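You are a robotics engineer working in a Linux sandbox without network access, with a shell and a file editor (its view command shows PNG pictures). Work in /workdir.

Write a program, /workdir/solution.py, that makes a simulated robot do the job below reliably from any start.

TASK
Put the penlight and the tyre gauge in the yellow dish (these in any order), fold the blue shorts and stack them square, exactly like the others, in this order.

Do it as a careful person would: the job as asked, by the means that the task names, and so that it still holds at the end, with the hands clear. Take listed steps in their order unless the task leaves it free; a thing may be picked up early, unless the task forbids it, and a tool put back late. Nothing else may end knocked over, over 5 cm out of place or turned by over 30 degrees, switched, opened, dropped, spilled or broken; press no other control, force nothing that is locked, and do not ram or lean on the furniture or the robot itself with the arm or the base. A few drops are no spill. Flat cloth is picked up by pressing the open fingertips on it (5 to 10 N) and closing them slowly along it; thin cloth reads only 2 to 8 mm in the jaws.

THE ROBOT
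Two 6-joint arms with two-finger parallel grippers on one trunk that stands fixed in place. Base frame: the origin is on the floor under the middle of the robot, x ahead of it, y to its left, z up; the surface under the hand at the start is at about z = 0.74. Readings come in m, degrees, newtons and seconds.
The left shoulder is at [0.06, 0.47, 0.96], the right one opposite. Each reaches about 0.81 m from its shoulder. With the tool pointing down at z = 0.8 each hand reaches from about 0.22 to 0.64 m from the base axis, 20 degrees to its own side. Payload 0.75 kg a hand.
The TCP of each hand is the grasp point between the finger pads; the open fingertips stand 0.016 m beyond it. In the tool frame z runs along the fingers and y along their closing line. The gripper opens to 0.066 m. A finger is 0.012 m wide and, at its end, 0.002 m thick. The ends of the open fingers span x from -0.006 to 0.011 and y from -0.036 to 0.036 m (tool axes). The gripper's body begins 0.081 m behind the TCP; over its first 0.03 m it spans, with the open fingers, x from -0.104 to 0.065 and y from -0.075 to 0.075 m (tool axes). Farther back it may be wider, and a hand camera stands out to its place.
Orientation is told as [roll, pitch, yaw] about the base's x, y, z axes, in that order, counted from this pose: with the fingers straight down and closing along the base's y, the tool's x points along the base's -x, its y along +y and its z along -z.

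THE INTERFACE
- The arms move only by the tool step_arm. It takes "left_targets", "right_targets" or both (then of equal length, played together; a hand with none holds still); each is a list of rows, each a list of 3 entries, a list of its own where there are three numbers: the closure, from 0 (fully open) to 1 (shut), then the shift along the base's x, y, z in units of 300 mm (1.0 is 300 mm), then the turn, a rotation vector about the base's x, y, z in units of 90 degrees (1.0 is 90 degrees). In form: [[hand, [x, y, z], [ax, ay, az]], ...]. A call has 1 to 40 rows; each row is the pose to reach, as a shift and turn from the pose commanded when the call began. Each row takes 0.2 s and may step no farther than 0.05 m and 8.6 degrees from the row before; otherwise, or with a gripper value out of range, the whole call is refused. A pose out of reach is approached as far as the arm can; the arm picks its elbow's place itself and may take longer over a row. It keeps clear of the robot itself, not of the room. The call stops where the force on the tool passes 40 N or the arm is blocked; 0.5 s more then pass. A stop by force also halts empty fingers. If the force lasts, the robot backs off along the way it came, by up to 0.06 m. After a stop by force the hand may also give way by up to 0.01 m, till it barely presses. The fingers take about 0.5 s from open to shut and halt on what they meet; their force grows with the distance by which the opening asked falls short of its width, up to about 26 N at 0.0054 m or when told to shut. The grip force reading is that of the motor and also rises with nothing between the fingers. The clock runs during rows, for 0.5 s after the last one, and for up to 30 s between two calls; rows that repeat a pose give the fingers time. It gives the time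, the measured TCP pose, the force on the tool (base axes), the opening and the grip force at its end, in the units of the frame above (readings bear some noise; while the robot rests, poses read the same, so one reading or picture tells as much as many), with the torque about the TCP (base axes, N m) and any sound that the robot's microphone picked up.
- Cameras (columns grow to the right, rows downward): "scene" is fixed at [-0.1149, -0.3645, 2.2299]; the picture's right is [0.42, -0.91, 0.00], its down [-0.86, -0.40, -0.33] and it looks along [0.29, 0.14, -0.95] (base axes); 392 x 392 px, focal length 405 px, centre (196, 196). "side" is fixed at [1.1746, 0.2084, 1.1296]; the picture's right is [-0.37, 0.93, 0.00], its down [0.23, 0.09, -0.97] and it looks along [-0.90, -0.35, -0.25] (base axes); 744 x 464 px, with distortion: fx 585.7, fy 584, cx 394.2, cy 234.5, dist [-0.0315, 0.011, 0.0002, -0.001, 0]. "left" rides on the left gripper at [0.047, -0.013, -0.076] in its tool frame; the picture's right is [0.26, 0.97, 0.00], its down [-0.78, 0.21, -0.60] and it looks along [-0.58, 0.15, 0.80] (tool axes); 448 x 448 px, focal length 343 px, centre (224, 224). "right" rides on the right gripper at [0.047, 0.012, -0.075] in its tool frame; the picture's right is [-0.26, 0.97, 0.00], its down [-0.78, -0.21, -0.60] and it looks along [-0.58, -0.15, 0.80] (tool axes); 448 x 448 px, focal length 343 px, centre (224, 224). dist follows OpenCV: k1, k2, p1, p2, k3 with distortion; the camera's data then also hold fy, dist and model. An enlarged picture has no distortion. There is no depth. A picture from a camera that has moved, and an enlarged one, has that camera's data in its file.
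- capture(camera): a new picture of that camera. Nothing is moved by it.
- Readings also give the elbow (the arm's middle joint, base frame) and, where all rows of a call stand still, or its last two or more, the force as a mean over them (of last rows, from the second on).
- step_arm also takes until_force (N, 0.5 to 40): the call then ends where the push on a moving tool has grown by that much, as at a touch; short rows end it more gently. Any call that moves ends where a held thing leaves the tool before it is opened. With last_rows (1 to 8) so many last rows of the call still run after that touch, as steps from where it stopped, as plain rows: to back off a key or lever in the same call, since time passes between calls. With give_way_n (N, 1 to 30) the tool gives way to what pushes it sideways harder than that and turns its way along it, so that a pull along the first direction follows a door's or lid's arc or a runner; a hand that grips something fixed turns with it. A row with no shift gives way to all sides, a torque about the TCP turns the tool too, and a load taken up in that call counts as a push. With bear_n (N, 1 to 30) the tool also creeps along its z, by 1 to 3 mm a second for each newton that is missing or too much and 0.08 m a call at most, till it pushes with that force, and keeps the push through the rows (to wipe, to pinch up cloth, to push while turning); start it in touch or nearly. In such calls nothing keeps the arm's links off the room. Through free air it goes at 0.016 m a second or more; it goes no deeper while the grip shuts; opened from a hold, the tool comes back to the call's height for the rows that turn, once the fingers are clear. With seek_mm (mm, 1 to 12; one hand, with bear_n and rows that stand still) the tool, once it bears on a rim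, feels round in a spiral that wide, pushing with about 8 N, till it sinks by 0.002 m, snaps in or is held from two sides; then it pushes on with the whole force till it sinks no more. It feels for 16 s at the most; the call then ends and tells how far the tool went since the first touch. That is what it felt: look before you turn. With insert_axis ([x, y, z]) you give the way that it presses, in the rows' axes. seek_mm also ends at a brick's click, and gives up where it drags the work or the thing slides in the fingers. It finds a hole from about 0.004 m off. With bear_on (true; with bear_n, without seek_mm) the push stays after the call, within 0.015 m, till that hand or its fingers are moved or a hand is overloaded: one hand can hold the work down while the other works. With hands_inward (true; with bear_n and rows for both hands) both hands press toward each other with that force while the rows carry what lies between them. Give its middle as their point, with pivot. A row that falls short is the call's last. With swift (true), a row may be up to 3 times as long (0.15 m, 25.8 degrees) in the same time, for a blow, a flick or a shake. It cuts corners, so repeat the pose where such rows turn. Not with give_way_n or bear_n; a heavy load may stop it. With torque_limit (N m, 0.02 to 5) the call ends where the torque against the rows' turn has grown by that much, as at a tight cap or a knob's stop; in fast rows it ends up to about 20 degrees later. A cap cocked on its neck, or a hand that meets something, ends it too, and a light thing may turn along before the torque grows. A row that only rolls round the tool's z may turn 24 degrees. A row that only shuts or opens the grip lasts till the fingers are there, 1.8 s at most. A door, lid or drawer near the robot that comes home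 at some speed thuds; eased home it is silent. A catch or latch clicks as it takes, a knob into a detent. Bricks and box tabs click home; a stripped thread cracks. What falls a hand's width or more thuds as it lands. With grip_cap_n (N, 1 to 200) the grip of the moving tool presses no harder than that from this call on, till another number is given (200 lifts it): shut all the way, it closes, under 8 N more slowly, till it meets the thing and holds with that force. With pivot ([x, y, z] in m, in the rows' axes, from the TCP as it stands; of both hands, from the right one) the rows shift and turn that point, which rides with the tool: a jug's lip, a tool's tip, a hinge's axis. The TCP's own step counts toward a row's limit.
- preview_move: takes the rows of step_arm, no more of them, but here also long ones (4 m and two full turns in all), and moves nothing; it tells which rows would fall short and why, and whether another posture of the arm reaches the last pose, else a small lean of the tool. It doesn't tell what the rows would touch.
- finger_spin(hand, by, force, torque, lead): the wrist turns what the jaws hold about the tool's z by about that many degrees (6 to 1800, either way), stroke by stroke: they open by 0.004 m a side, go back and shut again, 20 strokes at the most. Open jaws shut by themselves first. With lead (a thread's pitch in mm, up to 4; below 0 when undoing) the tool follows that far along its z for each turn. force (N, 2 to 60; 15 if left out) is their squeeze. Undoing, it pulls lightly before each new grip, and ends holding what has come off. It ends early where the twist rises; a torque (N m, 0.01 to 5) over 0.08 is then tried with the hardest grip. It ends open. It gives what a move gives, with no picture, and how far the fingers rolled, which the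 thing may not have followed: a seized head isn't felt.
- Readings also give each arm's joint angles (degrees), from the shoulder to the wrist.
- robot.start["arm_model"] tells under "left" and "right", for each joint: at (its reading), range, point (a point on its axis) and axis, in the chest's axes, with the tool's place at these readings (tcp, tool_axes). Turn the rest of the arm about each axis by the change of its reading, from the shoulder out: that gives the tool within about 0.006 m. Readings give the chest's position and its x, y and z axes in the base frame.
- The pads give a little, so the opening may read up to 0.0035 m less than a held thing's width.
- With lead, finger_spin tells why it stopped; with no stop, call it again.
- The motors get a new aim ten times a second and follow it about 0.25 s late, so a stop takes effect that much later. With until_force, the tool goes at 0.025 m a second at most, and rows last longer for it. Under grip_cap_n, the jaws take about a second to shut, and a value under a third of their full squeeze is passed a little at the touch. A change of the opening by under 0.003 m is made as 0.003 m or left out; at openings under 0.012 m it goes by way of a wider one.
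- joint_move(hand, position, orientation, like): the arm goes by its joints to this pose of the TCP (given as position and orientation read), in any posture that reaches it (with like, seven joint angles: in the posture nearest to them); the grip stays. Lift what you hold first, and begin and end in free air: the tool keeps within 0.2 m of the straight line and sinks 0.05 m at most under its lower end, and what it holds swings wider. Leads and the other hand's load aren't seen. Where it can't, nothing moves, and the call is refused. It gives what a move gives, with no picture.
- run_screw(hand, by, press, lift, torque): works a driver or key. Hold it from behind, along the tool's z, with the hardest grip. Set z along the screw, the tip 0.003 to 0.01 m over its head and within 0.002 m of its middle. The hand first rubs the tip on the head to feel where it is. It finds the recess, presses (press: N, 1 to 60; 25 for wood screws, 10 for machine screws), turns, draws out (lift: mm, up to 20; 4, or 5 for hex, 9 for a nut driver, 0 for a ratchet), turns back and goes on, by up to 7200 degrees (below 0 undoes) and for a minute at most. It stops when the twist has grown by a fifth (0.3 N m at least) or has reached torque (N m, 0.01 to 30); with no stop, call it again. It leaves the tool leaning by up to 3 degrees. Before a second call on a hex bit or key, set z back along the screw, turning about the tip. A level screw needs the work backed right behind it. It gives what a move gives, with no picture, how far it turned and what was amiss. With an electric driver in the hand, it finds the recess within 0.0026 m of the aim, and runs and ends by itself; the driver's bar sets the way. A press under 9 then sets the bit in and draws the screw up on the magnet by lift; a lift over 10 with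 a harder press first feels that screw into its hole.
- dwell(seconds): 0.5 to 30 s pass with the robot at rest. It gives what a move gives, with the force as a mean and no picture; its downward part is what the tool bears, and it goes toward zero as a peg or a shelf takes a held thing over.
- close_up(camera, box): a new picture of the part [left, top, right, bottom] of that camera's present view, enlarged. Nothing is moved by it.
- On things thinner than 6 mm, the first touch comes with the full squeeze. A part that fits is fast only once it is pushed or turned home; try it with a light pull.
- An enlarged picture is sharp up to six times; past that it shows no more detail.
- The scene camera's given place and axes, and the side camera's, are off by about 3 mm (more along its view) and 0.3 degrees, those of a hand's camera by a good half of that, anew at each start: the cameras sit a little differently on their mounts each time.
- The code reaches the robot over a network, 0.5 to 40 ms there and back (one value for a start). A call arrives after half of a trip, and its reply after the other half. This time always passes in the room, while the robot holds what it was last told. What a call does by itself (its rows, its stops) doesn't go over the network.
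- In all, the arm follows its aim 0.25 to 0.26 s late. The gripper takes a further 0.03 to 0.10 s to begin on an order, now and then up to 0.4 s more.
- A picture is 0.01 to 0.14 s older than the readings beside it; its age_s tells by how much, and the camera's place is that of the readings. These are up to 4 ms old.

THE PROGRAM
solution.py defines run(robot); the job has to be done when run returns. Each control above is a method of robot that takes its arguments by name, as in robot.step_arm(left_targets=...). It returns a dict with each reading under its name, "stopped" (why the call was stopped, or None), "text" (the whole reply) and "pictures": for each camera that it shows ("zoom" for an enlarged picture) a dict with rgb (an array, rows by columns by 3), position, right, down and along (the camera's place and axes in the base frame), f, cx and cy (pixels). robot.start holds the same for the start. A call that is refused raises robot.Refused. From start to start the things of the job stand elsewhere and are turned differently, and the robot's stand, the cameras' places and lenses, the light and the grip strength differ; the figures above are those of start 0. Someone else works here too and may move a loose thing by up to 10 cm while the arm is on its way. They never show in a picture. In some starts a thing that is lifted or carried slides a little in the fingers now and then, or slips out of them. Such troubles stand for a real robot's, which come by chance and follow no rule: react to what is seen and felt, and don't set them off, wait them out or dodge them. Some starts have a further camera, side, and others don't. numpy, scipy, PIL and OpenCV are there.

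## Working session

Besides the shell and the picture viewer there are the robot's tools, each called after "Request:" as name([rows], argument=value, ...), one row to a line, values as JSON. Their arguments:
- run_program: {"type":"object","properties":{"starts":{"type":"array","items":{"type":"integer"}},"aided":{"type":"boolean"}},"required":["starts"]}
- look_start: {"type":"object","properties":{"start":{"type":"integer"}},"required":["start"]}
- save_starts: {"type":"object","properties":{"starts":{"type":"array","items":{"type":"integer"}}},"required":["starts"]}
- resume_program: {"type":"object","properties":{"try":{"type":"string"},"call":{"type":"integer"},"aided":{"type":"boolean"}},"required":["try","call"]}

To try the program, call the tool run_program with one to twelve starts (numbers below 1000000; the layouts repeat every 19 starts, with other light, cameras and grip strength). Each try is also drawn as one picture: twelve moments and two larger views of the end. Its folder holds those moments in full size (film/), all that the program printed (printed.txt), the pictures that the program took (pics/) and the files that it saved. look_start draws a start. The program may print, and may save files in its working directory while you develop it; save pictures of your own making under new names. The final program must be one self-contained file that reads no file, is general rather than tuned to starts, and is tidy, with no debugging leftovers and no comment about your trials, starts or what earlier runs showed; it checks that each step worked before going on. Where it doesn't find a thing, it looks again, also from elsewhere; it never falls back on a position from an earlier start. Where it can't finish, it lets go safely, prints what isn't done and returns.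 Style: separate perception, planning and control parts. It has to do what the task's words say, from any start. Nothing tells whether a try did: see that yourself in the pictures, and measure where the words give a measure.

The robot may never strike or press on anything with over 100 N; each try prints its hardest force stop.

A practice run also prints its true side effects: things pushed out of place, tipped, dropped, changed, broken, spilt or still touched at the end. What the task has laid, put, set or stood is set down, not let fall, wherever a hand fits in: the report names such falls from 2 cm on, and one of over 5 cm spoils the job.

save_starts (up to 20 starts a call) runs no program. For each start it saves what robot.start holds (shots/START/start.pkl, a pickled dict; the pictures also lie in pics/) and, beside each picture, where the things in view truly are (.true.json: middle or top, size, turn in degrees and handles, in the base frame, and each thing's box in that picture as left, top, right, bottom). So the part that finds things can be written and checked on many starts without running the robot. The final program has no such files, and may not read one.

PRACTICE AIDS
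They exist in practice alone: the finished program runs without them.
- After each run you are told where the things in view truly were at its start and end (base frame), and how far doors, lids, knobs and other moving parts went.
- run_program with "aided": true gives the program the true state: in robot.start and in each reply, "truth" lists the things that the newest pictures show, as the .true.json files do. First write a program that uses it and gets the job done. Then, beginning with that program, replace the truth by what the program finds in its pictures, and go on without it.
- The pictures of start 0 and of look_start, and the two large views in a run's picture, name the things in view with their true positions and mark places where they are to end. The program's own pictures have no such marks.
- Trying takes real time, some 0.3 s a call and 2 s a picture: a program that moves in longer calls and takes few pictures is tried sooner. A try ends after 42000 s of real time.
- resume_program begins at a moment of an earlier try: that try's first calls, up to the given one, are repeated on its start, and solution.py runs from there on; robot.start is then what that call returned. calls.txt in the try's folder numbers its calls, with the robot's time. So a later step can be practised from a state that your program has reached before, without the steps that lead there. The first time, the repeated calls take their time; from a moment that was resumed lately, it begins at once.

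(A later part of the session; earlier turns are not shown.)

```bash
cd /workdir && cat src/a_geometry.py src/a_plans.py
```

```text
"""Puts the penlight and the tyre gauge in the dish, then folds the shorts onto their pile."""
import re
from collections import namedtuple

import cv2
import numpy as np
from scipy import ndimage, optimize
from scipy.spatial.transform import Rotation

# ----------------------------------------------------------------------------
# Geometry
# ----------------------------------------------------------------------------

TABLE = 0.74
HANDS = ("left", "right")
SIDE = {"left": 1.0, "right": -1.0}
SHOULDER = {"left": np.array([0.06, 0.47, 0.96]), "right": np.array([0.06, -0.47, 0.96])}
UPPER_ARM, FOREARM, WRIST = 0.306, 0.300, 0.200
FINGERTIP = 0.016
FULL_OPENING = 0.066
DOWN = np.diag([-1.0, 1.0, -1.0])
UP = np.array([0.0, 0.0, 1.0])

# Folded shorts, from the corner where both folds meet; the waistband lies ahead and the legs' ends to the right.
FOLDED = np.array([(0, 0), (0.272, 0), (0.272, -0.19), (0.198, -0.21), (0.198, -0.30), (0.04, -0.285), (0, -0.267)])
PILE_MIDDLE = np.array([0.13, -0.145])
PILE_TOP = TABLE + 0.032
LENGTH = 0.455
# Shorts halved lengthwise, from the waist end of the fold.
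HALVED = np.array([(0, 0), (0.465, 0), (0.47, 0.275), (0.36, 0.28), (0.16, 0.245), (0.05, 0.19), (0, 0.185)])


class Setback(Exception):
    """A step could not be done as planned."""


def unit(vector):
    vector = np.asarray(vector, float)
    return vector / max(np.linalg.norm(vector), 1e-9)


def heading(vector):
    return float(np.degrees(np.arctan2(vector[1], vector[0])))


def direction(angle):
    return np.array([np.cos(np.radians(angle)), np.sin(np.radians(angle))])


def left_of(vector):
    return np.array([-vector[1], vector[0]])


def wrapped(angle, period=360.0):
    return (angle + period / 2) % period - period / 2


def distance(a, b):
    return float(np.linalg.norm(np.asarray(a)[:2] - np.asarray(b)[:2]))


def at(point, z):
    return np.array([point[0], point[1], z], float)


def bearing(hand, point):
    """Direction in which the arm points when it reaches for this point."""
    return heading(np.asarray(point)[:2] - SHOULDER[hand][:2])


class Frame(namedtuple("Frame", "origin angle")):
    """A place and heading on the table; local points are (ahead, to the left)."""

    def world(self, points):
        ahead = direction(self.angle)
        return np.asarray(self.origin) + np.asarray(points, float) @ np.array([ahead, left_of(ahead)])

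    def local(self, points):
        ahead = direction(self.angle)
        return (np.asarray(points, float)[..., :2] - self.origin) @ np.array([ahead, left_of(ahead)]).T


Box = namedtuple("Box", "frame length width")


def frame_between(points):
    """The frame midway between a left and a right point, headed across the line that joins them."""
    left, right = (points[hand][:2] for hand in HANDS)
    return Frame((left + right) / 2, heading(left - right) - 90)


def along_outline(corners, spacing=0.006):
    """Points at even spacing round a polygon."""
    return np.vstack([np.linspace(a, b, max(int(distance(a, b) / spacing), 1), endpoint=False)
                      for a, b in zip(corners, np.roll(corners, -1, axis=0))])


def rectangle(length, width):
    return np.array([(-1, -1), (1, -1), (1, 1), (-1, 1)]) * (length / 2, width / 2)


def tool_axes(yaw, tilt=0.0, towards=0.0):
    """Tool turned by yaw, whose fingers then lean by tilt towards a heading. Takes arrays."""
    yaw, tilt, towards = np.radians(np.broadcast_arrays(yaw, tilt, towards))
    zero = np.zeros_like(yaw, float)
    lean = Rotation.from_rotvec(np.stack([tilt * np.sin(towards), -tilt * np.cos(towards), zero], -1))
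    turn = Rotation.from_rotvec(np.stack([zero, zero, yaw], -1))
    return (lean * turn).as_matrix() @ DOWN


def yaw_of(axes):
    """The tool's turn about the vertical, apart from its lean."""
    _, _, z, w = Rotation.from_matrix(axes @ DOWN).as_quat()
    return wrapped(2 * np.degrees(np.arctan2(z, w)))


def tilt_of(axes):
    """How far the tool leans about its closing line."""
    return -np.degrees(np.arcsin(axes[2, 0]))


def angle_between(axes, other):
    trace = np.sum(axes * other, axis=(-1, -2))
    return np.degrees(np.arccos(np.clip((trace - 1) / 2, -1, 1)))


# ----------------------------------------------------------------------------
# Planning: poses that the arms can take
# ----------------------------------------------------------------------------

Goal = namedtuple("Goal", "position axes closure", defaults=(None, None, None))
Posture = namedtuple("Posture", "slack roll elbow wrist")

# Balls (x, y, z, radius in the tool frame) that enclose a gripper.
GRIPPER_BALLS = np.array([
    [0, 0, -0.01, 0.030], [0, 0, -0.05, 0.040], [0, 0.05, -0.095, 0.035], [0, -0.05, -0.095, 0.035],
    [0.04, 0, -0.095, 0.030], [-0.08, 0, -0.11, 0.040], [0, 0, -0.14, 0.050], [0, 0, -0.20, 0.050]])
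BODY_CORNERS = np.array([(x, y, -0.081) for x, y in ((-0.104, 0.03), (-0.104, -0.03), (0.065, 0), (0, 0.075), (0, -0.075))])
PLATFORM_EDGE = 0.185


def posture(hand, position, axes):
    """The arm's elbow and wrist at a tool pose, and how many degrees are left to its nearest limit."""
    wrist = np.asarray(position) - WRIST * axes[..., 2]
    offset = wrist - SHOULDER[hand]
    out, up = np.hypot(offset[..., 0], offset[..., 1]), offset[..., 2]
    stretch = np.hypot(out, up)
    cosine = (UPPER_ARM ** 2 + stretch ** 2 - FOREARM ** 2) / (2 * UPPER_ARM * stretch)
    upper = np.arctan2(out, up) - np.arccos(np.clip(cosine, -1, 1))
    fore = np.arctan2(out - UPPER_ARM * np.sin(upper), up - UPPER_ARM * np.cos(upper))
    radial = offset * [1, 1, 0] / out[..., None]
    across = np.cross(UP, radial)
    along = radial * np.sin(fore)[..., None] + UP * np.cos(fore)[..., None]
    local = np.stack([np.cross(across, along), across, along], -2) @ axes
    bend = np.degrees(np.arccos(np.clip(local[..., 2, 2], -1, 1)))
    twist = np.degrees(np.arctan2(local[..., 1, 2], local[..., 0, 2]))
    roll = np.degrees(np.arctan2(local[..., 2, 1], -local[..., 2, 0]))
    shoulder = np.degrees(upper) - 11.3
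    slack = np.min([(0.603 - stretch) / 0.002, 70 - shoulder, 175 - np.degrees(fore) + shoulder,
                    126 - bend, bend - 12, 110 - np.abs(twist), 168 - np.abs(roll)], axis=0)
    elbow = SHOULDER[hand] + UPPER_ARM * (radial * np.sin(upper)[..., None] + UP * np.cos(upper)[..., None])
    return Posture(slack, roll, elbow, wrist)


def arm_balls(hand, position, axes):
    _, _, elbow, wrist = posture(hand, position, axes)
    centres = [position + axes @ ball[:3] for ball in GRIPPER_BALLS]
    centres += [wrist + share * (elbow - wrist) for share in (0.2, 0.4, 0.6, 0.8)]
    return np.stack(centres, -2), np.append(GRIPPER_BALLS[:, 3], [0.045] * 4)


def clearance(left_position, left_axes, right_position, right_axes):
    """Free space between the arms, for each left orientation (rows) and each right one (columns)."""
    left, radii = arm_balls("left", left_position, left_axes)
    right, _ = arm_balls("right", right_position, right_axes)
    gaps = np.linalg.norm(left[:, None, :, None] - right[None, :, None, :], axis=-1)
    return (gaps - radii[:, None] - radii).min(axis=(2, 3))


SHARES = (0.2, 0.4, 0.6, 0.8)
LEANS = np.array([(0, 0)] + [(tilt, towards) for tilt in range(5, 100, 5) for towards in range(0, 360, 15)], float)


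def blend(start, end, share):
    """The pose a share of the way between two others."""
    turn = Rotation.from_matrix(end.axes @ start.axes.T).as_rotvec()
    return Goal(start.position + share * (end.position - start.position),
                Rotation.from_rotvec(share * turn).as_matrix() @ start.axes)


def carry_options(hand, position, yaw, lean=(0.0, 0.0), before=None):
    """Orientations that reach a position in free air, with their costs."""
    turns = np.repeat([0.0, -15, 15, -35, 35], len(LEANS))
    leans = np.tile(LEANS, (5, 1))
    axes = tool_axes(yaw + turns, leans[:, 0], leans[:, 1])
    wanted = tool_axes(yaw, *lean)
    cost = angle_between(axes, wanted) + 0.5 * np.abs(turns)
    slack = posture(hand, position, axes).slack
    cost += 2.0 * np.clip(7 - slack, 0, None)
    if before is not None:
        cost += 0.25 * angle_between(axes, before.axes)
        on_the_way = [posture(hand, *blend(before, Goal(position, axes), share)[:2]).slack for share in SHARES]
        cost += 1.5 * np.clip(4 - np.min(on_the_way, axis=0), 0, 20)
    usable = (slack > 1) & (lowest_body_height(position, axes) > TABLE + 0.012)
    return axes[usable], cost[usable]


def body_corners(position, axes):
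    """Corners of the gripper's body where it begins, behind the fingers."""
    return np.asarray(position)[..., None, :] + BODY_CORNERS @ np.swapaxes(axes, -1, -2)


def lowest_body_height(position, axes):
    return body_corners(position, axes)[..., 2].min(axis=-1)


def pinch_options(hand, point, line, freedom, later_turn=0.0, tilt=0.0):
    """Orientations with level fingertips on a point, closing within freedom of a line, with their costs."""
    turns, flips, tilts = (grid.ravel() for grid in np.meshgrid(
        np.arange(-freedom, freedom + 1, 5.0), (0.0, 180.0), np.arange(-48, 49, 4.0)))
    yaws = line - 90 + turns + flips
    axes = tool_axes(yaws, tilts, yaws)
    tcp = np.asarray(point) - FINGERTIP * axes[..., 2]
    slack = np.min([posture(hand, tcp + rise * UP, axes).slack for rise in (-0.035, 0.07)], axis=0)
    cost = np.abs(turns) + 0.5 * np.abs(tilts - tilt) + 0.05 * np.abs(wrapped(yaws - bearing(hand, point)))
    cost += 1.5 * np.clip(8 - slack, 0, None)
    room = body_corners(tcp, axes)[..., 0].min(axis=-1) - PLATFORM_EDGE
    cost += 600 * np.clip(0.008 - room, 0, None) + 100 * (room < 0)
    usable = (slack > 1) & (lowest_body_height(tcp, axes) > point[2] + 0.012)
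    usable &= np.abs(posture(hand, tcp, axes).roll - later_turn) < 165
    return axes[usable], cost[usable]


def path_options(hand, points, way=None):
    """Orientations in which the fingertips can follow a path, with their costs; to push, they point the way."""
    leans = LEANS[LEANS[:, 0] <= 55]
    axes = tool_axes(np.mean([bearing(hand, point) for point in points]), leans[:, 0], leans[:, 1])
    tools = [point - FINGERTIP * axes[..., 2] for point in points]
    slack = np.min([posture(hand, tool + rise * UP, axes).slack for tool in tools for rise in (-0.02, 0.06)], axis=0)
    room = np.min([body_corners(tool, axes)[..., 0].min(axis=-1) for tool in tools], axis=0) - PLATFORM_EDGE
    body = body_corners(tools[0], axes) - points[0]
    usable = (slack > 1) & (room > 0) & (body[..., 2].min(axis=-1) > 0.012)
    cost = leans[:, 0]
    if way is not None:
        lead = np.degrees(np.arctan2(axes[:, :2, 2] @ way, -axes[:, 2, 2]))
        usable &= (lead > 12) & (body[..., 2].min(axis=-1) > 0.03) & ((body[..., :2] @ way < 0) | (body[..., 2] > 0.075)).all(axis=-1)
        cost = 0.2 * cost + np.clip(30 - lead, 0, None)
    return axes[usable], (cost + 3 * np.clip(8 - slack, 0, None))[usable]


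def choose_orientations(positions, options, gap=0.02):
    """The cheapest orientation for each hand, such that the arms keep apart."""
    for hand, (axes, _) in options.items():
        if not len(axes):
            raise Setback(f"the {hand} hand does not reach {np.round(positions[hand], 2)}")
    for stride in (1, 4, 16):
        best = {hand: np.argsort(cost)[:60 * stride:stride] for hand, (_, cost) in options.items()}
        left, right = (options[hand][0][best[hand]] for hand in HANDS)
        free = clearance(positions["left"], left, positions["right"], right)
        cost = options["left"][1][best["left"]][:, None] + options["right"][1][best["right"]]
        cost = cost + 400 * np.clip(2 * gap - free, 0, None) + np.where(free > gap, 0, np.inf)
        if np.isfinite(cost.min()):
            row, column = np.unravel_index(np.argmin(cost), cost.shape)
            return {"left": left[row], "right": right[column]}
    raise Setback("the hands would meet")


def arc(hand, start, end, bulge=0.0):
    """Points on the way between two others, round the shoulder."""
    radii, bearings = ([measure(point) for point in (start, end)] for measure in (
        lambda point: distance(point, SHOULDER[hand]), lambda point: bearing(hand, point)))
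    return [SHOULDER[hand][:2] + (np.interp(share, (0, 1), radii) + bulge * np.sin(np.pi * share))
            * direction(np.interp(share, (0, 1), bearings)) for share in SHARES]


def poses_along(hand, start, goal, points, height):
    """Poses that lead from one pose to another by way of points, at a height at least."""
    ends = (start, goal)
    bearings = [bearing(hand, pose.position) for pose in ends]
    rolls = [posture(hand, pose.position, pose.axes).roll for pose in ends]
    turn = wrapped(yaw_of(goal.axes) - yaw_of(start.axes))
    turn += 360 * np.round((bearings[1] - bearings[0] - rolls[1] + rolls[0] - turn) / 360)
    poses = []
    for share, point in zip(SHARES, points):
        position = at(point, max(height, np.interp(share, (0, 1), [pose.position[2] for pose in ends])))
        fingers = (1 - share) * start.axes[:, 2] + share * goal.axes[:, 2]
        lean = (np.degrees(np.arctan2(np.linalg.norm(fingers[:2]), -fingers[2])), heading(fingers))
        axes, cost = carry_options(hand, position, yaw_of(start.axes) + share * turn, lean)
        if not len(axes):
            raise Setback(f"the {hand} hand finds no way to {np.round(goal.position, 2)}")
        poses.append(Goal(position, axes[np.argmin(cost)], goal.closure))
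    return poses + [goal._replace(position=at(goal.position, max(goal.position[2], height - 0.05))), goal]


def free_ways(starts, goals):
    """Poses for each hand that has a goal, on a way that keeps clear of the other hand."""
    choices = []
    for height, bulge in ((0.16, 0.0), (0.17, -0.08), (0.10, 0.03), (0.08, 0.08)):
        ways = {hand: poses_along(hand, starts[hand], goal, arc(hand, starts[hand].position, goal.position, bulge),
                                  TABLE + height) for hand, goal in goals.items()}
        waypoints = [dict(zip(ways, poses)) for poses in zip(*ways.values())]
        pairs = [[{**starts, **waypoint}[hand] for hand in HANDS] for waypoint in waypoints]
        choices.append((min(clearance(left.position, left.axes[None], right.position, right.axes[None]).item()
                            for left, right in pairs), waypoints))
        if choices[-1][0] > 0.02:
            break
    return max(choices, key=lambda choice: choice[0])[1]


# ----------------------------------------------------------------------------
# Planning: places for the rigid things
# ----------------------------------------------------------------------------

def touches(box, point, margin):
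    return bool((np.abs(box.frame.local(point)) < np.array([box.length, box.width]) / 2 + margin).all())


def lies_in(thing, dish):
    ends = thing.frame.world([(-thing.length / 2, 0), (thing.length / 2, 0)])
    return all(touches(dish, end, -0.005) for end in ends)


def picking_hand(thing):
    return "right" if distance(thing.frame.origin, SHOULDER["right"]) < 0.595 else "left"


def relay_place(table, tray, neighbour):
    """A free place near the table's edge that both hands reach."""
    places = [np.array([max(table.near + x, 0.275), y]) for x in (0.06, 0.09, 0.12) for y in np.arange(-0.1, 0.06, 0.02)]

    def cost(place):
        crowding = 0.3 * (touches(tray, place, 0.06) + touches(neighbour, place, 0.06))
        return max(distance(place, SHOULDER["left"]), distance(place, SHOULDER["right"]) + 0.02) + crowding

    return Frame(min(places, key=cost), 90.0)


def raking(point):
    """The path that rakes a thing out from under the robot's platform."""
    return at(point - (0.03, 0), TABLE + 0.006), at((0.265, point[1]), TABLE + 0.006)


def way_past(tray, start, end):
    """Points on the straight way between two others, drawn towards the robot where the tray stands in it."""
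    points = [(start + share * (end - start))[:2] for share in SHARES]
    for point in points:
        while touches(tray, point, 0.05) and point[0] > 0.25:
            point[0] -= 0.01
    return points


def tray_aside(table, tray):
    """The nearest place for the tray that leaves room for the shorts and keeps them in the left hand's reach."""
    rim = Frame(np.zeros(2), tray.frame.angle).world(along_outline(rectangle(tray.length, tray.width), 0.02))
    steps = np.stack(np.meshgrid(np.arange(0, 0.36, 0.01), np.arange(0, 0.36, 0.01)), -1).reshape(-1, 2)
    places = tray.frame.origin + steps
    x, y = np.moveaxis(places[:, None] + rim, -1, 0)
    in_the_way = np.maximum(0.29 - y, np.minimum(0.43 - y, table.front + 0.33 - x)).max(axis=1)
    off_table = y.max(axis=1) - (table.left - 0.01)
    too_far = np.linalg.norm(places - SHOULDER["left"][:2], axis=1) - 0.725
    cost = np.linalg.norm(steps, axis=1) + np.clip([5 * in_the_way, 20 * off_table, 20 * too_far], 0, None).sum(axis=0)
    return places[np.argmin(cost)]


def place_in_dish(dish, neighbour):
    """Where a thing goes in the dish's frame: beside its neighbour, if that lies there."""
    side = np.sign(dish.frame.local(neighbour.frame.origin)[1]) if lies_in(neighbour, dish) else 1.0
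    return np.array([0.0, -0.017 * side])


# ----------------------------------------------------------------------------
# Planning: the cloth's way
# ----------------------------------------------------------------------------

FAR_REACH = 0.71


def folding_line(dish):
    """How far to the left the shorts' centre line lies while they are spread out."""
    return float(np.clip(dish.frame.origin[1] + 0.40, -0.03, 0.05))


def leftmost_reach(x, reach=FAR_REACH):
    """How far to the left the right hand gets at this distance ahead."""
    return SHOULDER["right"][1] + np.sqrt(max(reach ** 2 - (x - SHOULDER["right"][0]) ** 2, 0))


def room_ahead(frame, half_span, reach):
    """How far ahead of a frame both hands get, side by side."""
    rooms = []
    for hand in HANDS:
        behind, aside = frame.local(SHOULDER[hand]) - (0, SIDE[hand] * half_span)
        rooms.append(behind + np.sqrt(max(reach ** 2 - aside ** 2, 0)))
    return min(rooms)


def reaching(hand, position, lean, twist=0.0):
    """A place for one hand, whose fingers lean the way the arm points."""
    return {hand: (position, bearing(hand, position) + twist, (lean, bearing(hand, position)))}


def two_handed(frame, half_span, stations, yaws, ground=TABLE):
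    """Places for both hands, side by side, at stations (ahead, height) of a frame."""
    return [{hand: (at(frame.world((ahead, SIDE[hand] * half_span)), ground + height), yaws[hand] + frame.angle)
             for hand in HANDS} for ahead, height in stations]


def outward_lay(hems, waist):
    """Stations that draw the hanging shorts away from the robot; what does not fit in between is laid in a pleat."""
    stations = [(hems, LENGTH + 0.07), (hems + 0.01, LENGTH - 0.01), (hems + 0.12, LENGTH - 0.055), (hems + 0.25, 0.30)]
    if waist - hems < LENGTH - 0.03:
        stations.append((waist - 0.22, 0.21))
    return stations + [(waist - 0.035, 0.055), (waist, 0.035)]


def cross_fold(widths):
    """How far from the waist the fold runs, and its slant, such that the legs' ends come out as wide as the pile's."""
    slant = np.clip(min((0.305 - width) / (2 * (along - 0.27)) for along, width in widths.items()), 0, 0.085)
    return 0.268 - 0.06 * slant, slant


def inward_lay(drop, start):
    """Stations that brush the edge of hanging cloth over the ground and then draw it down towards the robot."""
    return [(start, drop + 0.07), (start - 0.015, drop + 0.015), (start - 0.09, drop - 0.03), (0.04, 0.06), (0.0, 0.03)]


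def doubled_lay(start):
    """Like an inward lay, for shorts that hang from their cross fold: the shorter legs get a brushing of their own."""
    stations = inward_lay(0.265, start)
    touch = min(start - 0.115, 0.27)
    return stations[:3] + [(touch, 0.2), (touch - 0.085, 0.17)] + stations[3:]


# ----------------------------------------------------------------------------
# Planning: the pile's way
# ----------------------------------------------------------------------------

PILE_GYRATION = 0.125


def pile_offset(frame, goal):
    """How far the pile's outline is from where it should be."""
    return np.linalg.norm(frame.world(FOLDED) - goal.world(FOLDED), axis=1).max()


def pile_aside(table, pile, dish, line):
    """Where the pile leaves room for the shorts when they lie along a line."""
    if pile.world(FOLDED)[:, 1].max() < line - 0.30:
        return pile
    behind_dish = dish.frame.origin[0] + dish.width / 2 + 0.035
    return Frame(np.array([max(pile.origin[0], behind_dish), max(line - 0.32, table.right + 0.30)]), 0.0)


def stacking_place(table, dish):
    """Where both hands reach over the pile, clear of the dish."""
    places = [Frame(np.array([x, -0.025]), 12.0) for x in max(table.near - 0.025, 0.26) + np.arange(0, 0.15, 0.01)]
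    return next((place for place in places if not any(touches(dish, point, 0.015) for point in place.world(along_outline(FOLDED)))),
                places[0])


def pile_motions(angle, holds, paths, dish):
    """While points of the pile follow paths: its last headings, how errors of heading grow, and how far it shoves the dish."""
    holds, paths = holds @ (1, 1j), paths @ (1, 1j)
    arms = holds - PILE_MIDDLE @ (1, 1j)
    angles, growth = [np.radians(angle) + np.zeros(len(holds))], 0.0
    for step in np.diff(paths).T:
        moment = step * np.conj(arms * np.exp(1j * angles[-1])) / (PILE_GYRATION ** 2 + np.abs(arms) ** 2)
        angles.append(angles[-1] + moment.imag)
        growth = growth - moment.real
    angles = np.stack(angles, axis=1)
    rim = dish.frame.world(along_outline(rectangle(dish.length, dish.width), 0.05)) @ (1, 1j)
    local = (rim - paths[..., None]) * np.exp(-1j * angles[..., None]) + holds[:, None, None]
    overlap = np.minimum(local.real + 0.02, 0.175 - np.abs(local.imag + 0.15)).max(axis=-1)
    return np.degrees(angles[:, -1]), np.exp(growth), overlap


def plan_drag(frame, goal, dish):
    """The path for a fingertip on the pile that brings it closest to a goal, past the dish."""
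    spots = [(x, y) for x in np.arange(0.035, 0.24, 0.025) for y in -np.arange(0.035, 0.26, 0.025) if x < 0.17 or y > -0.16]
    bends = [(0.5, 0.0)] + [(share, bulge) for share in (0.15, 0.5, 0.85) for bulge in (0.04, 0.08, 0.14)]
    holds = np.repeat(spots, len(bends), axis=0)
    shares, bulges = np.tile(bends, (len(spots), 1)).T[..., None]
    starts, ends = frame.world(holds), goal.world(holds)
    vias = starts + shares * (ends - starts) + bulges * (1, 0)
    paths = np.concatenate([np.linspace(starts, vias, 10, endpoint=False, axis=1), np.linspace(vias, ends, 11, axis=1)], axis=1)
    angles, growth, overlap = pile_motions(frame.angle, holds, paths, dish)
    shove = (overlap.max(axis=1) - overlap[:, [0, -1]].max(axis=1).clip(0, 0.02)).clip(0)
    reach = np.linalg.norm(paths - SHOULDER["right"][:2], axis=-1).max(axis=1)
    cost = np.abs(angles - goal.angle) + 2 * growth + 30 * bulges[:, 0] + 1500 * shove
    cost += 30 * (reach - 0.58).clip(0) + 3000 * (reach - FAR_REACH).clip(0)
    best = np.argmin(cost)
    return [starts[best], vias[best], ends[best]]


# The rectangle that the folded shorts have to fill, in the pile's frame.
STACK = Box(Frame(np.array([0.136, -0.153]), 0.0), 0.278, 0.314)


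def overhang(points):
    """How far points in the pile's frame stand out beyond it."""
    return (np.abs(points - STACK.frame.origin) - (STACK.length / 2, STACK.width / 2)).max(axis=(-1, -2), initial=0.0)


def plan_squaring(points):
    """The short drag, in the pile's frame, that best draws in what stands out from the shorts on top."""
    arms, steps = (grid.reshape(-1, 2) for grid in np.broadcast_arrays(
        np.mgrid[-0.07:0.071:0.035, -0.07:0.071:0.035].reshape(2, -1, 1).T,
        np.mgrid[-0.04:0.041:0.004, -0.04:0.041:0.004].reshape(2, 1, -1).T))
    turns = np.degrees((arms[:, 0] * steps[:, 1] - arms[:, 1] * steps[:, 0]) / (PILE_GYRATION ** 2 + (arms ** 2).sum(axis=1)))
    holds = PILE_MIDDLE + arms
    moved = (holds + steps)[:, None] + turned(points - holds[:, None], turns[:, None])
    cost = np.maximum(overhang(moved), 0.003) + 0.4 * np.linalg.norm(steps, axis=1) + 0.0012 * np.abs(turns)
    best = np.argmin(cost + 0.005 * np.linalg.norm(arms, axis=1))
    return [holds[best], holds[best] + steps[best]]


Push = namedtuple("Push", "hand side hold start way length")
# Places on the pile's sides, each with the heading that leads into the pile.
PUSH_SPOTS = ([(x, 0, -90) for x in np.arange(0.03, 0.24, 0.025)] + [(0, -y, 0) for y in np.arange(0.045, 0.23, 0.025)]
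              + [(0.272, -y, 180) for y in (0.045, 0.095, 0.145)] + [(x, -0.29, 90) for x in (0.07, 0.1, 0.13, 0.16)])
PUSHES = np.array([(*spot, skew, length) for spot in PUSH_SPOTS for skew in (-15, 0, 15)
                   for length in (0.008, 0.018, 0.035, 0.06, 0.1, 0.15)])
PUSH_RUN_UP = 0.035
PUSH_HEIGHT = TABLE + 0.016


def wrist_reach(hand, points, headings):
    """How far from the shoulder the wrist has to be for pushes with the fingers pointing their way."""
    offsets = (points - SHOULDER[hand][:2]) @ (1, 1j)
    leans = headings + wrapped(np.angle(offsets, deg=True) - headings).clip(-65, 65)
    return np.abs(offsets - 0.135 * np.exp(1j * np.radians(leans)))


def turned(points, angles):
    products = points @ (1, 1j) * np.exp(1j * np.radians(angles))
    return np.stack([products.real, products.imag], axis=-1)


def pile_misses(origins, angles, goal):
    """How badly poses of the pile miss a goal; what lies beyond it is hard to draw back."""
    offsets = origins + turned(PILE_MIDDLE, angles) - goal.world(PILE_MIDDLE)
    gaps = np.linalg.norm(offsets, axis=-1)
    return gaps + 3 * (gaps - 0.015).clip(0, 0.04) + offsets[..., 0].clip(0) + 0.002 * np.abs(angles - goal.angle)


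def first_push(frame, goal, dish, barred, depth=8, breadth=80):
    """Searches for a series of pushes that takes the pile to a goal past the dish, and gives the first one's number or -1."""
    origins, angles, costs, firsts = frame.origin[None], np.array([frame.angle]), np.zeros(1), None
    ranking = [(pile_misses(*frame, goal) - 0.003, -1)]
    for _ in range(depth):
        states, moves = (grid.ravel() for grid in np.indices((len(angles), len(PUSHES))))
        holds, (sides, skews, lengths) = PUSHES[moves, :2], PUSHES[moves, 2:].T
        headings = angles[states] + sides + skews
        starts, ways = origins[states] + turned(holds, angles[states]), direction(headings).T
        run_ups, ends = starts - PUSH_RUN_UP * ways, starts + lengths[:, None] * ways
        reach = np.min([np.maximum(wrist_reach(hand, run_ups, headings), wrist_reach(hand, ends, headings)) for hand in HANDS], axis=0)
        angles, _, overlap = pile_motions(angles[states], holds, np.linspace(starts, ends, 5, axis=1), dish)
        origins, firsts = ends - turned(holds, angles), moves if firsts is None else firsts[states]
        misses = pile_misses(origins, angles, goal)
        costs = costs[states] + 0.003 + 0.03 * misses + 0.00005 * np.abs(skews) + 0.3 * (reach - 0.57).clip(0)
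        costs += 3 * (overlap[:, 1:].max(axis=1) + 0.12 * lengths - overlap[:, 0].clip(0.016)).clip(0)
        blocked = (np.abs(dish.frame.local(run_ups)) < np.array([dish.length, dish.width]) / 2 + 0.025).all(axis=1)
        blocked |= (reach > 0.585) | (run_ups[:, 0] - 0.03 * ways[:, 0] < PLATFORM_EDGE + 0.06)
        blocked |= origins[:, 0] < min(frame.origin[0], 0.26) - 0.02
        costs += 10 * (blocked | np.isin(firsts, barred))
        order = np.argsort(costs + misses)
        ranking.append(((costs + misses)[order[0]], firsts[order[0]]))
        cells = np.rint(np.column_stack([origins[order] / 0.035, angles[order] / 10])) @ (1, 1e3, 1e6)
        kept = order[np.sort(np.unique(cells, return_index=True)[1])[:breadth]]
        origins, angles, costs, firsts = origins[kept], angles[kept], costs[kept], firsts[kept]
    return min(ranking)[1]


def plan_push(frame, goal, dish):
    """The next push towards a goal that a hand can make, or None."""
    barred = []
    for _ in range(25):
        barred.append(first_push(frame, goal, dish, barred))
        if barred[-1] < 0:
            break
        x, y, side, skew, length = PUSHES[barred[-1]]
        start, way = frame.world((x, y)), direction(frame.angle + side + skew)
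        path = [at(start + step * way, PUSH_HEIGHT) for step in (-PUSH_RUN_UP, length)]
        costs = {hand: path_options(hand, path, way)[1].min(initial=np.inf) for hand in HANDS}
        hand = min(costs, key=costs.get)
        if np.isfinite(costs[hand]):
            return Push(hand, side, np.array([x, y]), start, way, length)
    return None
```

```bash
cd /workdir && cat src/b_perception.py src/b_qcloth.py
```

```text
# ----------------------------------------------------------------------------
# Perception
# ----------------------------------------------------------------------------

Table = namedtuple("Table", "near left right front")
Look = namedtuple("Look", "colour height length width")

LOOKS = {
    "penlight": Look("red", 0.018, 0.066, 0.024),
    "tyre gauge": Look("green", 0.016, 0.069, 0.024),
    "dish": Look("yellow", 0.025, 0.150, 0.104),
}
TRAY_HEIGHT = 0.045

COLOURS = {
    "blue": lambda red, green, blue: blue - red > 0.16 * (blue + 10),
    "red": lambda red, green, blue: red > 1.65 * np.maximum(green, blue) + 5,
    "green": lambda red, green, blue: green > 1.17 * np.maximum(red, blue) + 3,
    "yellow": lambda red, green, blue: (blue < 0.66 * np.minimum(red, green)) & (green > 0.6 * red) & (red > 80),
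}
# Corners of a wedge that encloses a finger, from its inner face in the tool frame.
FINGER = np.array([(x, y, z) for z, xs, ys in ((0.017, (-0.007, 0.012), (-0.001, 0.004)),
                                               (-0.055, (-0.028, 0.028), (-0.001, 0.028))) for x in xs for y in ys])
HELD_THING = np.array([(x, y, z) for x in (-0.05, 0.05) for y in (-0.015, 0.015) for z in (-0.006, 0.016)])


def project(picture, points):
    """Pixels (column, row) of points in the base frame, and their depths."""
    offset = np.asarray(points, float) - picture["position"]
    depth = offset @ picture["along"]
    scale = picture["f"] / np.maximum(depth, 1e-3)
    return np.stack([picture["cx"] + scale * (offset @ picture["right"]),
                     picture["cy"] + scale * (offset @ picture["down"])], -1), depth


def gripper_silhouette(picture, position, axes, opening, holding):
    """The pixels of a hand camera's picture that its own fingers cover, and the thing that they hold."""
    covered = np.zeros(picture["rgb"].shape[:2], np.uint8)
    for corners in [(FINGER + (0, opening / 2, 0)) * (1, side, 1) for side in (1, -1)] + [HELD_THING] * holding:
        pixels, _ = project(picture, position + corners @ axes.T)
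        cv2.fillConvexPoly(covered, cv2.convexHull(pixels.astype(np.int32)), 1)
    return covered


class TopView:
    """A picture laid out on a level plane; columns run along x and rows along y."""

    def __init__(self, picture, centre, half, z=TABLE, cell=0.002, covered=None):
        self.picture, self.cell, self.z = picture, cell, z
        self.eye = np.asarray(picture["position"])
        self.centre = np.asarray(centre, float)[:2]
        self.origin = self.centre - half
        steps = np.arange(int(2 * half / cell) + 1) * cell
        xs, ys = np.meshgrid(self.origin[0] + steps, self.origin[1] + steps)
        self.points = np.stack([xs, ys], -1)
        pixels, depth = project(picture, np.stack([xs, ys, np.full_like(xs, z)], -1))
        pixels = (pixels - 0.5).astype(np.float32)
        rows, columns = picture["rgb"].shape[:2]
        self.framed = (depth > 0.02) & (pixels >= 0).all(-1) & (pixels <= (columns - 1, rows - 1)).all(-1)
        self.seen = self.framed if covered is None else self.framed & (cv2.remap(covered, pixels, None, cv2.INTER_NEAREST) == 0)
        self.rgb = cv2.remap(picture["rgb"].astype(np.float32), pixels, None, cv2.INTER_LINEAR,
                             borderMode=cv2.BORDER_REPLICATE)
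        self.channels = np.moveaxis(cv2.GaussianBlur(self.rgb, (0, 0), 0.8), -1, 0)

    def world(self, pixels):
        return self.origin + np.asarray(pixels, float) * self.cell

    def pixels(self, points):
        return (np.asarray(points, float)[..., :2] - self.origin) / self.cell

    def sample(self, image, points):
        columns, rows = np.moveaxis(np.clip(np.rint(self.pixels(points)).astype(int), 0, len(image) - 1), -1, 0)
        return image[rows, columns]

    def coloured(self, colour):
        return COLOURS[colour](*self.channels) & self.seen

    def warmth(self):
        red, _, blue = self.channels
        return (red - blue) / (red + blue + 10)

    def within(self, point, radius):
        return np.linalg.norm(self.points - np.asarray(point)[:2], axis=-1) < radius

    def grown(self, mask, margin):
        """The mask, widened by a margin or narrowed by a negative one."""
        if margin < 0:
            return ndimage.distance_transform_edt(mask) * self.cell > -margin
        return ndimage.distance_transform_edt(~mask) * self.cell <= margin if mask.any() else mask

    def area(self, mask):
        return mask.sum() * self.cell ** 2

    def beneath(self, depth):
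        """Where the points at this depth under the plane appear."""
        return self.points + (self.eye[:2] - self.points) * depth / (self.eye[2] - self.z + depth)

    def behind(self, z):
        """What the view's points hide, or show, on the plane at another height."""
        return self.points + (self.points - self.eye[:2]) * (self.z - z) / (self.eye[2] - self.z)

    def top_face(self, mask, height):
        """The silhouette of an upright thing without the sides that the camera sees."""
        return mask & self.sample(mask | ~self.seen, self.beneath(height))

    def box(self, mask):
        """The smallest rectangle round a patch, headed along its length."""
        centre, sides, angle = cv2.minAreaRect(np.argwhere(mask)[:, ::-1].astype(np.float32))
        frame = Frame(self.world(centre), wrapped(angle + (90 if sides[1] > sides[0] else 0), 180))
        return Box(frame, (max(sides) + 1) * self.cell, (min(sides) + 1) * self.cell)


def largest_patch(mask):
    labels, count = ndimage.label(mask)
    return labels == 1 + np.argmax(np.bincount(labels.ravel())[1:]) if count else mask


def fit_outline(view, mask, corners, guesses, hidden=None):
    """The frame in which an outline best matches a patch, and the mean distance between their edges."""
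    clear = view.grown(view.seen if hidden is None else view.seen & ~hidden, -3 * view.cell)
    edge = (mask ^ ndimage.binary_erosion(mask)) & clear
    if not edge.any():
        return guesses[0], np.inf
    gaps = ndimage.distance_transform_edt(~edge) * view.cell * np.where(mask, -1, 1) - view.cell / 2
    outline = along_outline(corners)
    middle = outline.mean(axis=0)

    def misfit(pose, shown):
        points = Frame(pose[:2], pose[2] * 500).world(outline[shown] - middle)
        return ndimage.map_coordinates(gaps, view.pixels(points).T[::-1], order=1, mode="nearest")

    def refined(frame):
        for _ in range(3):
            shown = view.sample(clear, frame.world(outline))
            if shown.sum() < 10:
                return frame, np.inf
            guess = np.array([*frame.world(middle), frame.angle / 500])
            fit = optimize.least_squares(lambda pose: np.append(misfit(pose, shown), 0.3 * (pose - guess)), guess,
                                         loss="soft_l1", f_scale=0.003, x_scale=0.01, max_nfev=25)
            frame = Frame(Frame(fit.x[:2], fit.x[2] * 500).world(-middle), wrapped(fit.x[2] * 500))
        return frame, float(np.abs(fit.fun).mean())

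    return min(map(refined, guesses), key=lambda result: result[1])


def table_patch(view):
    """The table's top, with all that stands on it, and the warmth of its colour."""
    warmth, brightness = view.warmth(), view.channels[0]
    ahead = view.seen & view.within((0.55, 0.0), 0.35) & (warmth > 0.04)
    usual = np.median(warmth[ahead])
    bare = view.seen & (np.abs(warmth - usual) < 0.5 * usual) & (brightness > 0.6 * np.median(brightness[ahead]))
    bare = largest_patch(view.grown(bare, -0.015))
    hull = cv2.convexHull(np.argwhere(view.grown(bare, 0.015))[:, ::-1].astype(np.int32))
    return cv2.fillConvexPoly(np.zeros(bare.shape, np.uint8), hull, 1) > 0, usual


def find_thing(view, name, allowed=True):
    """The rectangle round a thing that is known by its colour, or None unless it shows as a whole."""
    look = LOOKS[name]
    mask = view.coloured(look.colour) & allowed
    mask = mask & largest_patch(view.grown(mask, 0.006))
    mask = view.top_face(ndimage.binary_fill_holes(mask), look.height if name == "dish" else 0.0)
    if mask.sum() < 3:
        return None
    box = view.box(mask)
    whole = 0.8 * look.length < box.length < 1.4 * look.length and look.width - 0.012 < box.width < look.width + 0.025
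    return box if whole else None


def refind_dish(view, dish):
    """The dish's frame from the hand that holds a thing over it, or None if it has gone."""
    hidden = view.coloured("red") | ndimage.binary_fill_holes(view.coloured("green"))
    shown = view.seen & ~view.grown(hidden, 0.002)
    yellow = COLOURS["yellow"](*view.channels) & view.framed
    evidence = np.where(yellow, 1.0, -1.0 * shown).astype(np.float32)
    pull = 0.002 * np.linalg.norm(view.points - dish.frame.origin, axis=-1) / view.cell ** 2
    scores = []
    for turn in np.arange(-15, 16, 3.0):
        local = Frame(view.centre, dish.frame.angle + turn).local(view.points)
        inside = (np.abs(local) < (dish.length / 2, dish.width / 2)).all(axis=-1).astype(np.float32)
        score = cv2.filter2D(evidence, -1, inside, borderType=cv2.BORDER_CONSTANT) - pull
        scores.append((score.max(), Frame(view.points.reshape(-1, 2)[np.argmax(score)], dish.frame.angle + turn)))
    score, frame = max(scores, key=lambda entry: entry[0])
    return frame if view.area(yellow) > 0.0006 and score > 0.5 * yellow.sum() - pull.max() / 2 else None


def find_tray(view, table_warmth, on_table, known=None):
    """The rectangle of the tray's rim, or None."""
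    grey = view.seen & on_table & (view.warmth() < 0.6 * table_warmth)
    core = largest_patch(view.grown(ndimage.binary_fill_holes(view.grown(grey, 0.004)), -0.03))
    if not core.any():
        return None
    rim = view.top_face(view.grown(core, 0.026) | ~on_table, TRAY_HEIGHT) & view.grown(core, 0.03)
    box = view.box(rim)
    if known:
        corners = rectangle(known.length, known.width)
        box = known._replace(frame=fit_outline(view, rim, corners, [box.frame], view.grown(~on_table, 0.01))[0])
    return box if 0.15 < box.width < box.length < 0.4 else None


class Cameras:
    def __init__(self, robot, arms):
        self.robot, self.arms = robot, arms
        self.scene = self.picture("scene")

    def picture(self, camera):
        return self.robot.capture(camera=camera)["pictures"][camera]

    def overview(self):
        return TopView(self.picture("scene"), (0.6, 0.0), 1.1, TABLE + 0.01, 0.004)

    def top_view(self, centre, half, z=TABLE, cell=0.002):
        """The surroundings of a point, from an enlarged scene picture."""
        middle, depth = project(self.scene, at(centre, z))
        size = np.array(self.scene["rgb"].shape[1::-1])
        reach = min(half * self.scene["f"] / depth, size.min() // 2)
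        middle = np.clip(middle, reach, size - reach)
        box = [int(value) for value in (*(middle - reach), *(middle + reach))]
        return TopView(self.robot.close_up(camera="scene", box=box)["pictures"]["zoom"], centre, half, z, cell)

    def hand_view(self, hand, centre, half, z=TABLE, cell=0.001, holding=False):
        picture, arms = self.picture(hand), self.arms
        covered = gripper_silhouette(picture, arms.position(hand), arms.axes(hand), arms.opening(hand), holding)
        return TopView(picture, centre, half, z, cell, covered)


Tip = namedtuple("Tip", "point inward sharpness")


def cloth_tips(view, cloth, bare, radius=0.022):
    """Corners of the cloth's silhouette that stand out over bare ground."""
    size = int(radius / view.cell)
    disk = cv2.getStructuringElement(cv2.MORPH_ELLIPSE, (2 * size + 1,) * 2).astype(np.float32)
    cloth = view.grown(view.grown(cloth, -0.003), 0.003)
    share = cv2.filter2D((bare & ~cloth).astype(np.float32), -1, disk / disk.sum())
    share *= cloth & ~ndimage.binary_erosion(cloth)
    peaks = (share > 0.53) & (share < 0.8) & (share == ndimage.maximum_filter(share, 2 * size))
    return [Tip(point, unit(view.points[cloth & view.within(point, radius)].mean(axis=0) - point), sharpness)
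            for point, sharpness in zip(view.points[peaks], share[peaks])]


def tip_near(view, point, radius=0.03):
    """The cloth's corner close to where it is expected, or None."""
    cloth = view.coloured("blue")
    tips = cloth_tips(view, cloth, view.seen, 0.016)
    tips = [tip for tip in tips if distance(tip.point, point) < radius]
    return max(tips, key=lambda tip: tip.sharpness - 4 * distance(tip.point, point), default=None)


def run_end(view, mask, start, way, longest):
    """How far a patch goes on from a point in it."""
    steps = np.arange(0, longest, view.cell)
    inside = view.sample(mask, start + steps[:, None] * way)
    return longest if inside.all() else steps[np.argmin(inside)]


def inner_hem_corners(view, cloth, guess):
    """The corners of the left and right leg beside the gap between them, or None."""
    brightness = view.channels[2]
    size = int(0.014 / view.cell) | 1
    cloth = cloth & (brightness > 0.68 * ndimage.grey_closing(brightness, (size, size)))
    cloth = view.grown(view.grown(cloth, -0.003), 0.003)
    local = guess.local(view.points)
    across = cv2.morphologyEx(cloth.astype(np.uint8), cv2.MORPH_CLOSE, np.ones((int(0.08 / view.cell) | 1, 1), np.uint8),
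                              borderType=cv2.BORDER_CONSTANT, borderValue=0) > 0
    gap = across & ~cloth & view.seen & (np.abs(local[..., 1]) < 0.08) & (np.abs(local[..., 0]) < 0.14)
    labels, count = ndimage.label(ndimage.binary_dilation(gap))
    patches = [gap & (labels == label) for label in range(1, count + 1)]
    gap = max(patches, key=lambda patch: np.ptp(local[patch][:, 0]), default=None)
    if gap is None or np.ptp(local[gap][:, 0]) < 0.015:
        return None
    points = local[gap]
    end = points[:, 0].max()
    mouth = points[np.abs(points[:, 0] - max(end - 0.018, points[:, 0].min())) < 0.004]
    corners = []
    for side, edge in ((1, mouth[:, 1].max()), (-1, mouth[:, 1].min())):
        start = guess.world((mouth[0, 0], edge + side * 0.013))
        corners.append(guess.world((mouth[0, 0] + run_end(view, cloth, start, direction(guess.angle), 0.06), edge)))
    return np.array(corners)


def edge_point(view, mask, frame, start, angle, longest=0.3):
    """Where a patch ends on the way from a point of a frame along one of its headings."""
    start, way = frame.world(start), direction(frame.angle + angle)
    return start + way * run_end(view, mask, start, way, longest)


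def far_edge(view, cloth):
    """The middle and the heading of the cloth's farthest edge."""
    xs = view.points[..., 0]
    far = np.percentile(xs[cloth], 99)
    frame = Frame(view.points[cloth & (np.abs(xs - far + 0.1) < 0.02)].mean(axis=0), 0.0)
    for _ in range(2):
        right, middle, left = (edge_point(view, cloth, frame, (0, side), 0) for side in (-0.1, 0, 0.1))
        angle = heading(left - right) - 90
        edge = Frame(middle, angle)
        sides = [edge.local(edge_point(view, cloth, edge, (-depth, 0), turn))[1]
                 for depth in (0.035, 0.05, 0.065) for turn in (90, -90)]
        frame = Frame(edge.world((-0.08, np.mean(sides))), angle)
    return Frame(edge_point(view, cloth, frame, (0, 0), 0), frame.angle)


def dark_lines(view):
    """How much darker than their surroundings seams and creases are."""
    brightness = view.channels[2]
    size = int(0.011 / view.cell) | 1
    return 1 - brightness / ndimage.grey_closing(brightness + 1e-3, (size, size))


def waistband_evidence(view, cloth, lines, tip):
    """How clearly a dark seam runs a waistband's width inside an edge that starts at this corner."""
    along, depths = np.arange(0.02, 0.115, 0.003), np.array([-0.012, 0.012, *np.arange(0.03, 0.05, 0.002)])
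    grid, best = np.stack(np.meshgrid(along, depths), -1), 0.0
    for side in (1, -1):
        for turn in range(0, 100, 4):
            points = Frame(tip.point, heading(tip.inward) - side * turn).world(grid * (1, side))
            outside, inside = view.sample(cloth, points[:2]).mean(axis=1)
            seams = ndimage.maximum_filter1d(view.sample(lines, points[2:]), 3, axis=0)
            best = max(best, (inside - outside) * np.percentile(seams, 35, axis=1).max().clip(0, 0.12))
    return best


def fit_garment(view, mask, outline, angles, hidden=None):
    """Fits an outline to a patch of cloth, trying it at several headings."""
    centre = view.points[mask].mean(axis=0)
    middle = along_outline(outline).mean(axis=0)
    return fit_outline(view, mask, outline, [Frame(Frame(centre, angle).world(-middle), angle) for angle in angles], hidden)


def measure_strip(view, cloth):
    """The frame of the halved shorts, from the waist end of their fold, and how well they match their outline."""
    frame, misfit = fit_garment(view, cloth, HALVED, (-90,))
    first, last = (edge_point(view, cloth, frame, (along, 0.12), -90) for along in (0.04, 0.23))
    frame = Frame(first, heading(last - first))
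    waist = frame.local(edge_point(view, cloth, frame, (0.06, 0.09), 180))[0]
    return Frame(frame.world((waist, 0)), frame.angle), misfit


def strip_edge(view, cloth, strip, along, side):
    """How far from the strip's fold its outer edge (side 1) or its inner edge (side -1) lies."""
    return strip.local(edge_point(view, cloth, strip, (along, 0.13), 90 * side))[1]


def measure_pack(view, cloth, hidden, angle):
    """The rectangle round the twice folded shorts, and how well they match their outline."""
    frame, misfit = fit_garment(view, cloth, FOLDED, (angle,), hidden)
    local = frame.local(view.points[view.grown(view.grown(cloth, -0.004), 0.004)])
    low, high = local.min(axis=0), local.max(axis=0)
    return Box(Frame(frame.world((low + high) / 2), frame.angle), *(high - low)), misfit


def waist_corners(view, cloth):
    """The cloth's corners, the one that looks most like an end of the waistband first."""
    lines = dark_lines(view)
    return sorted(cloth_tips(view, cloth, view.seen),
                  key=lambda tip: -waistband_evidence(view, cloth, lines, tip) - 0.25 * min(tip.sharpness, 0.68))
```

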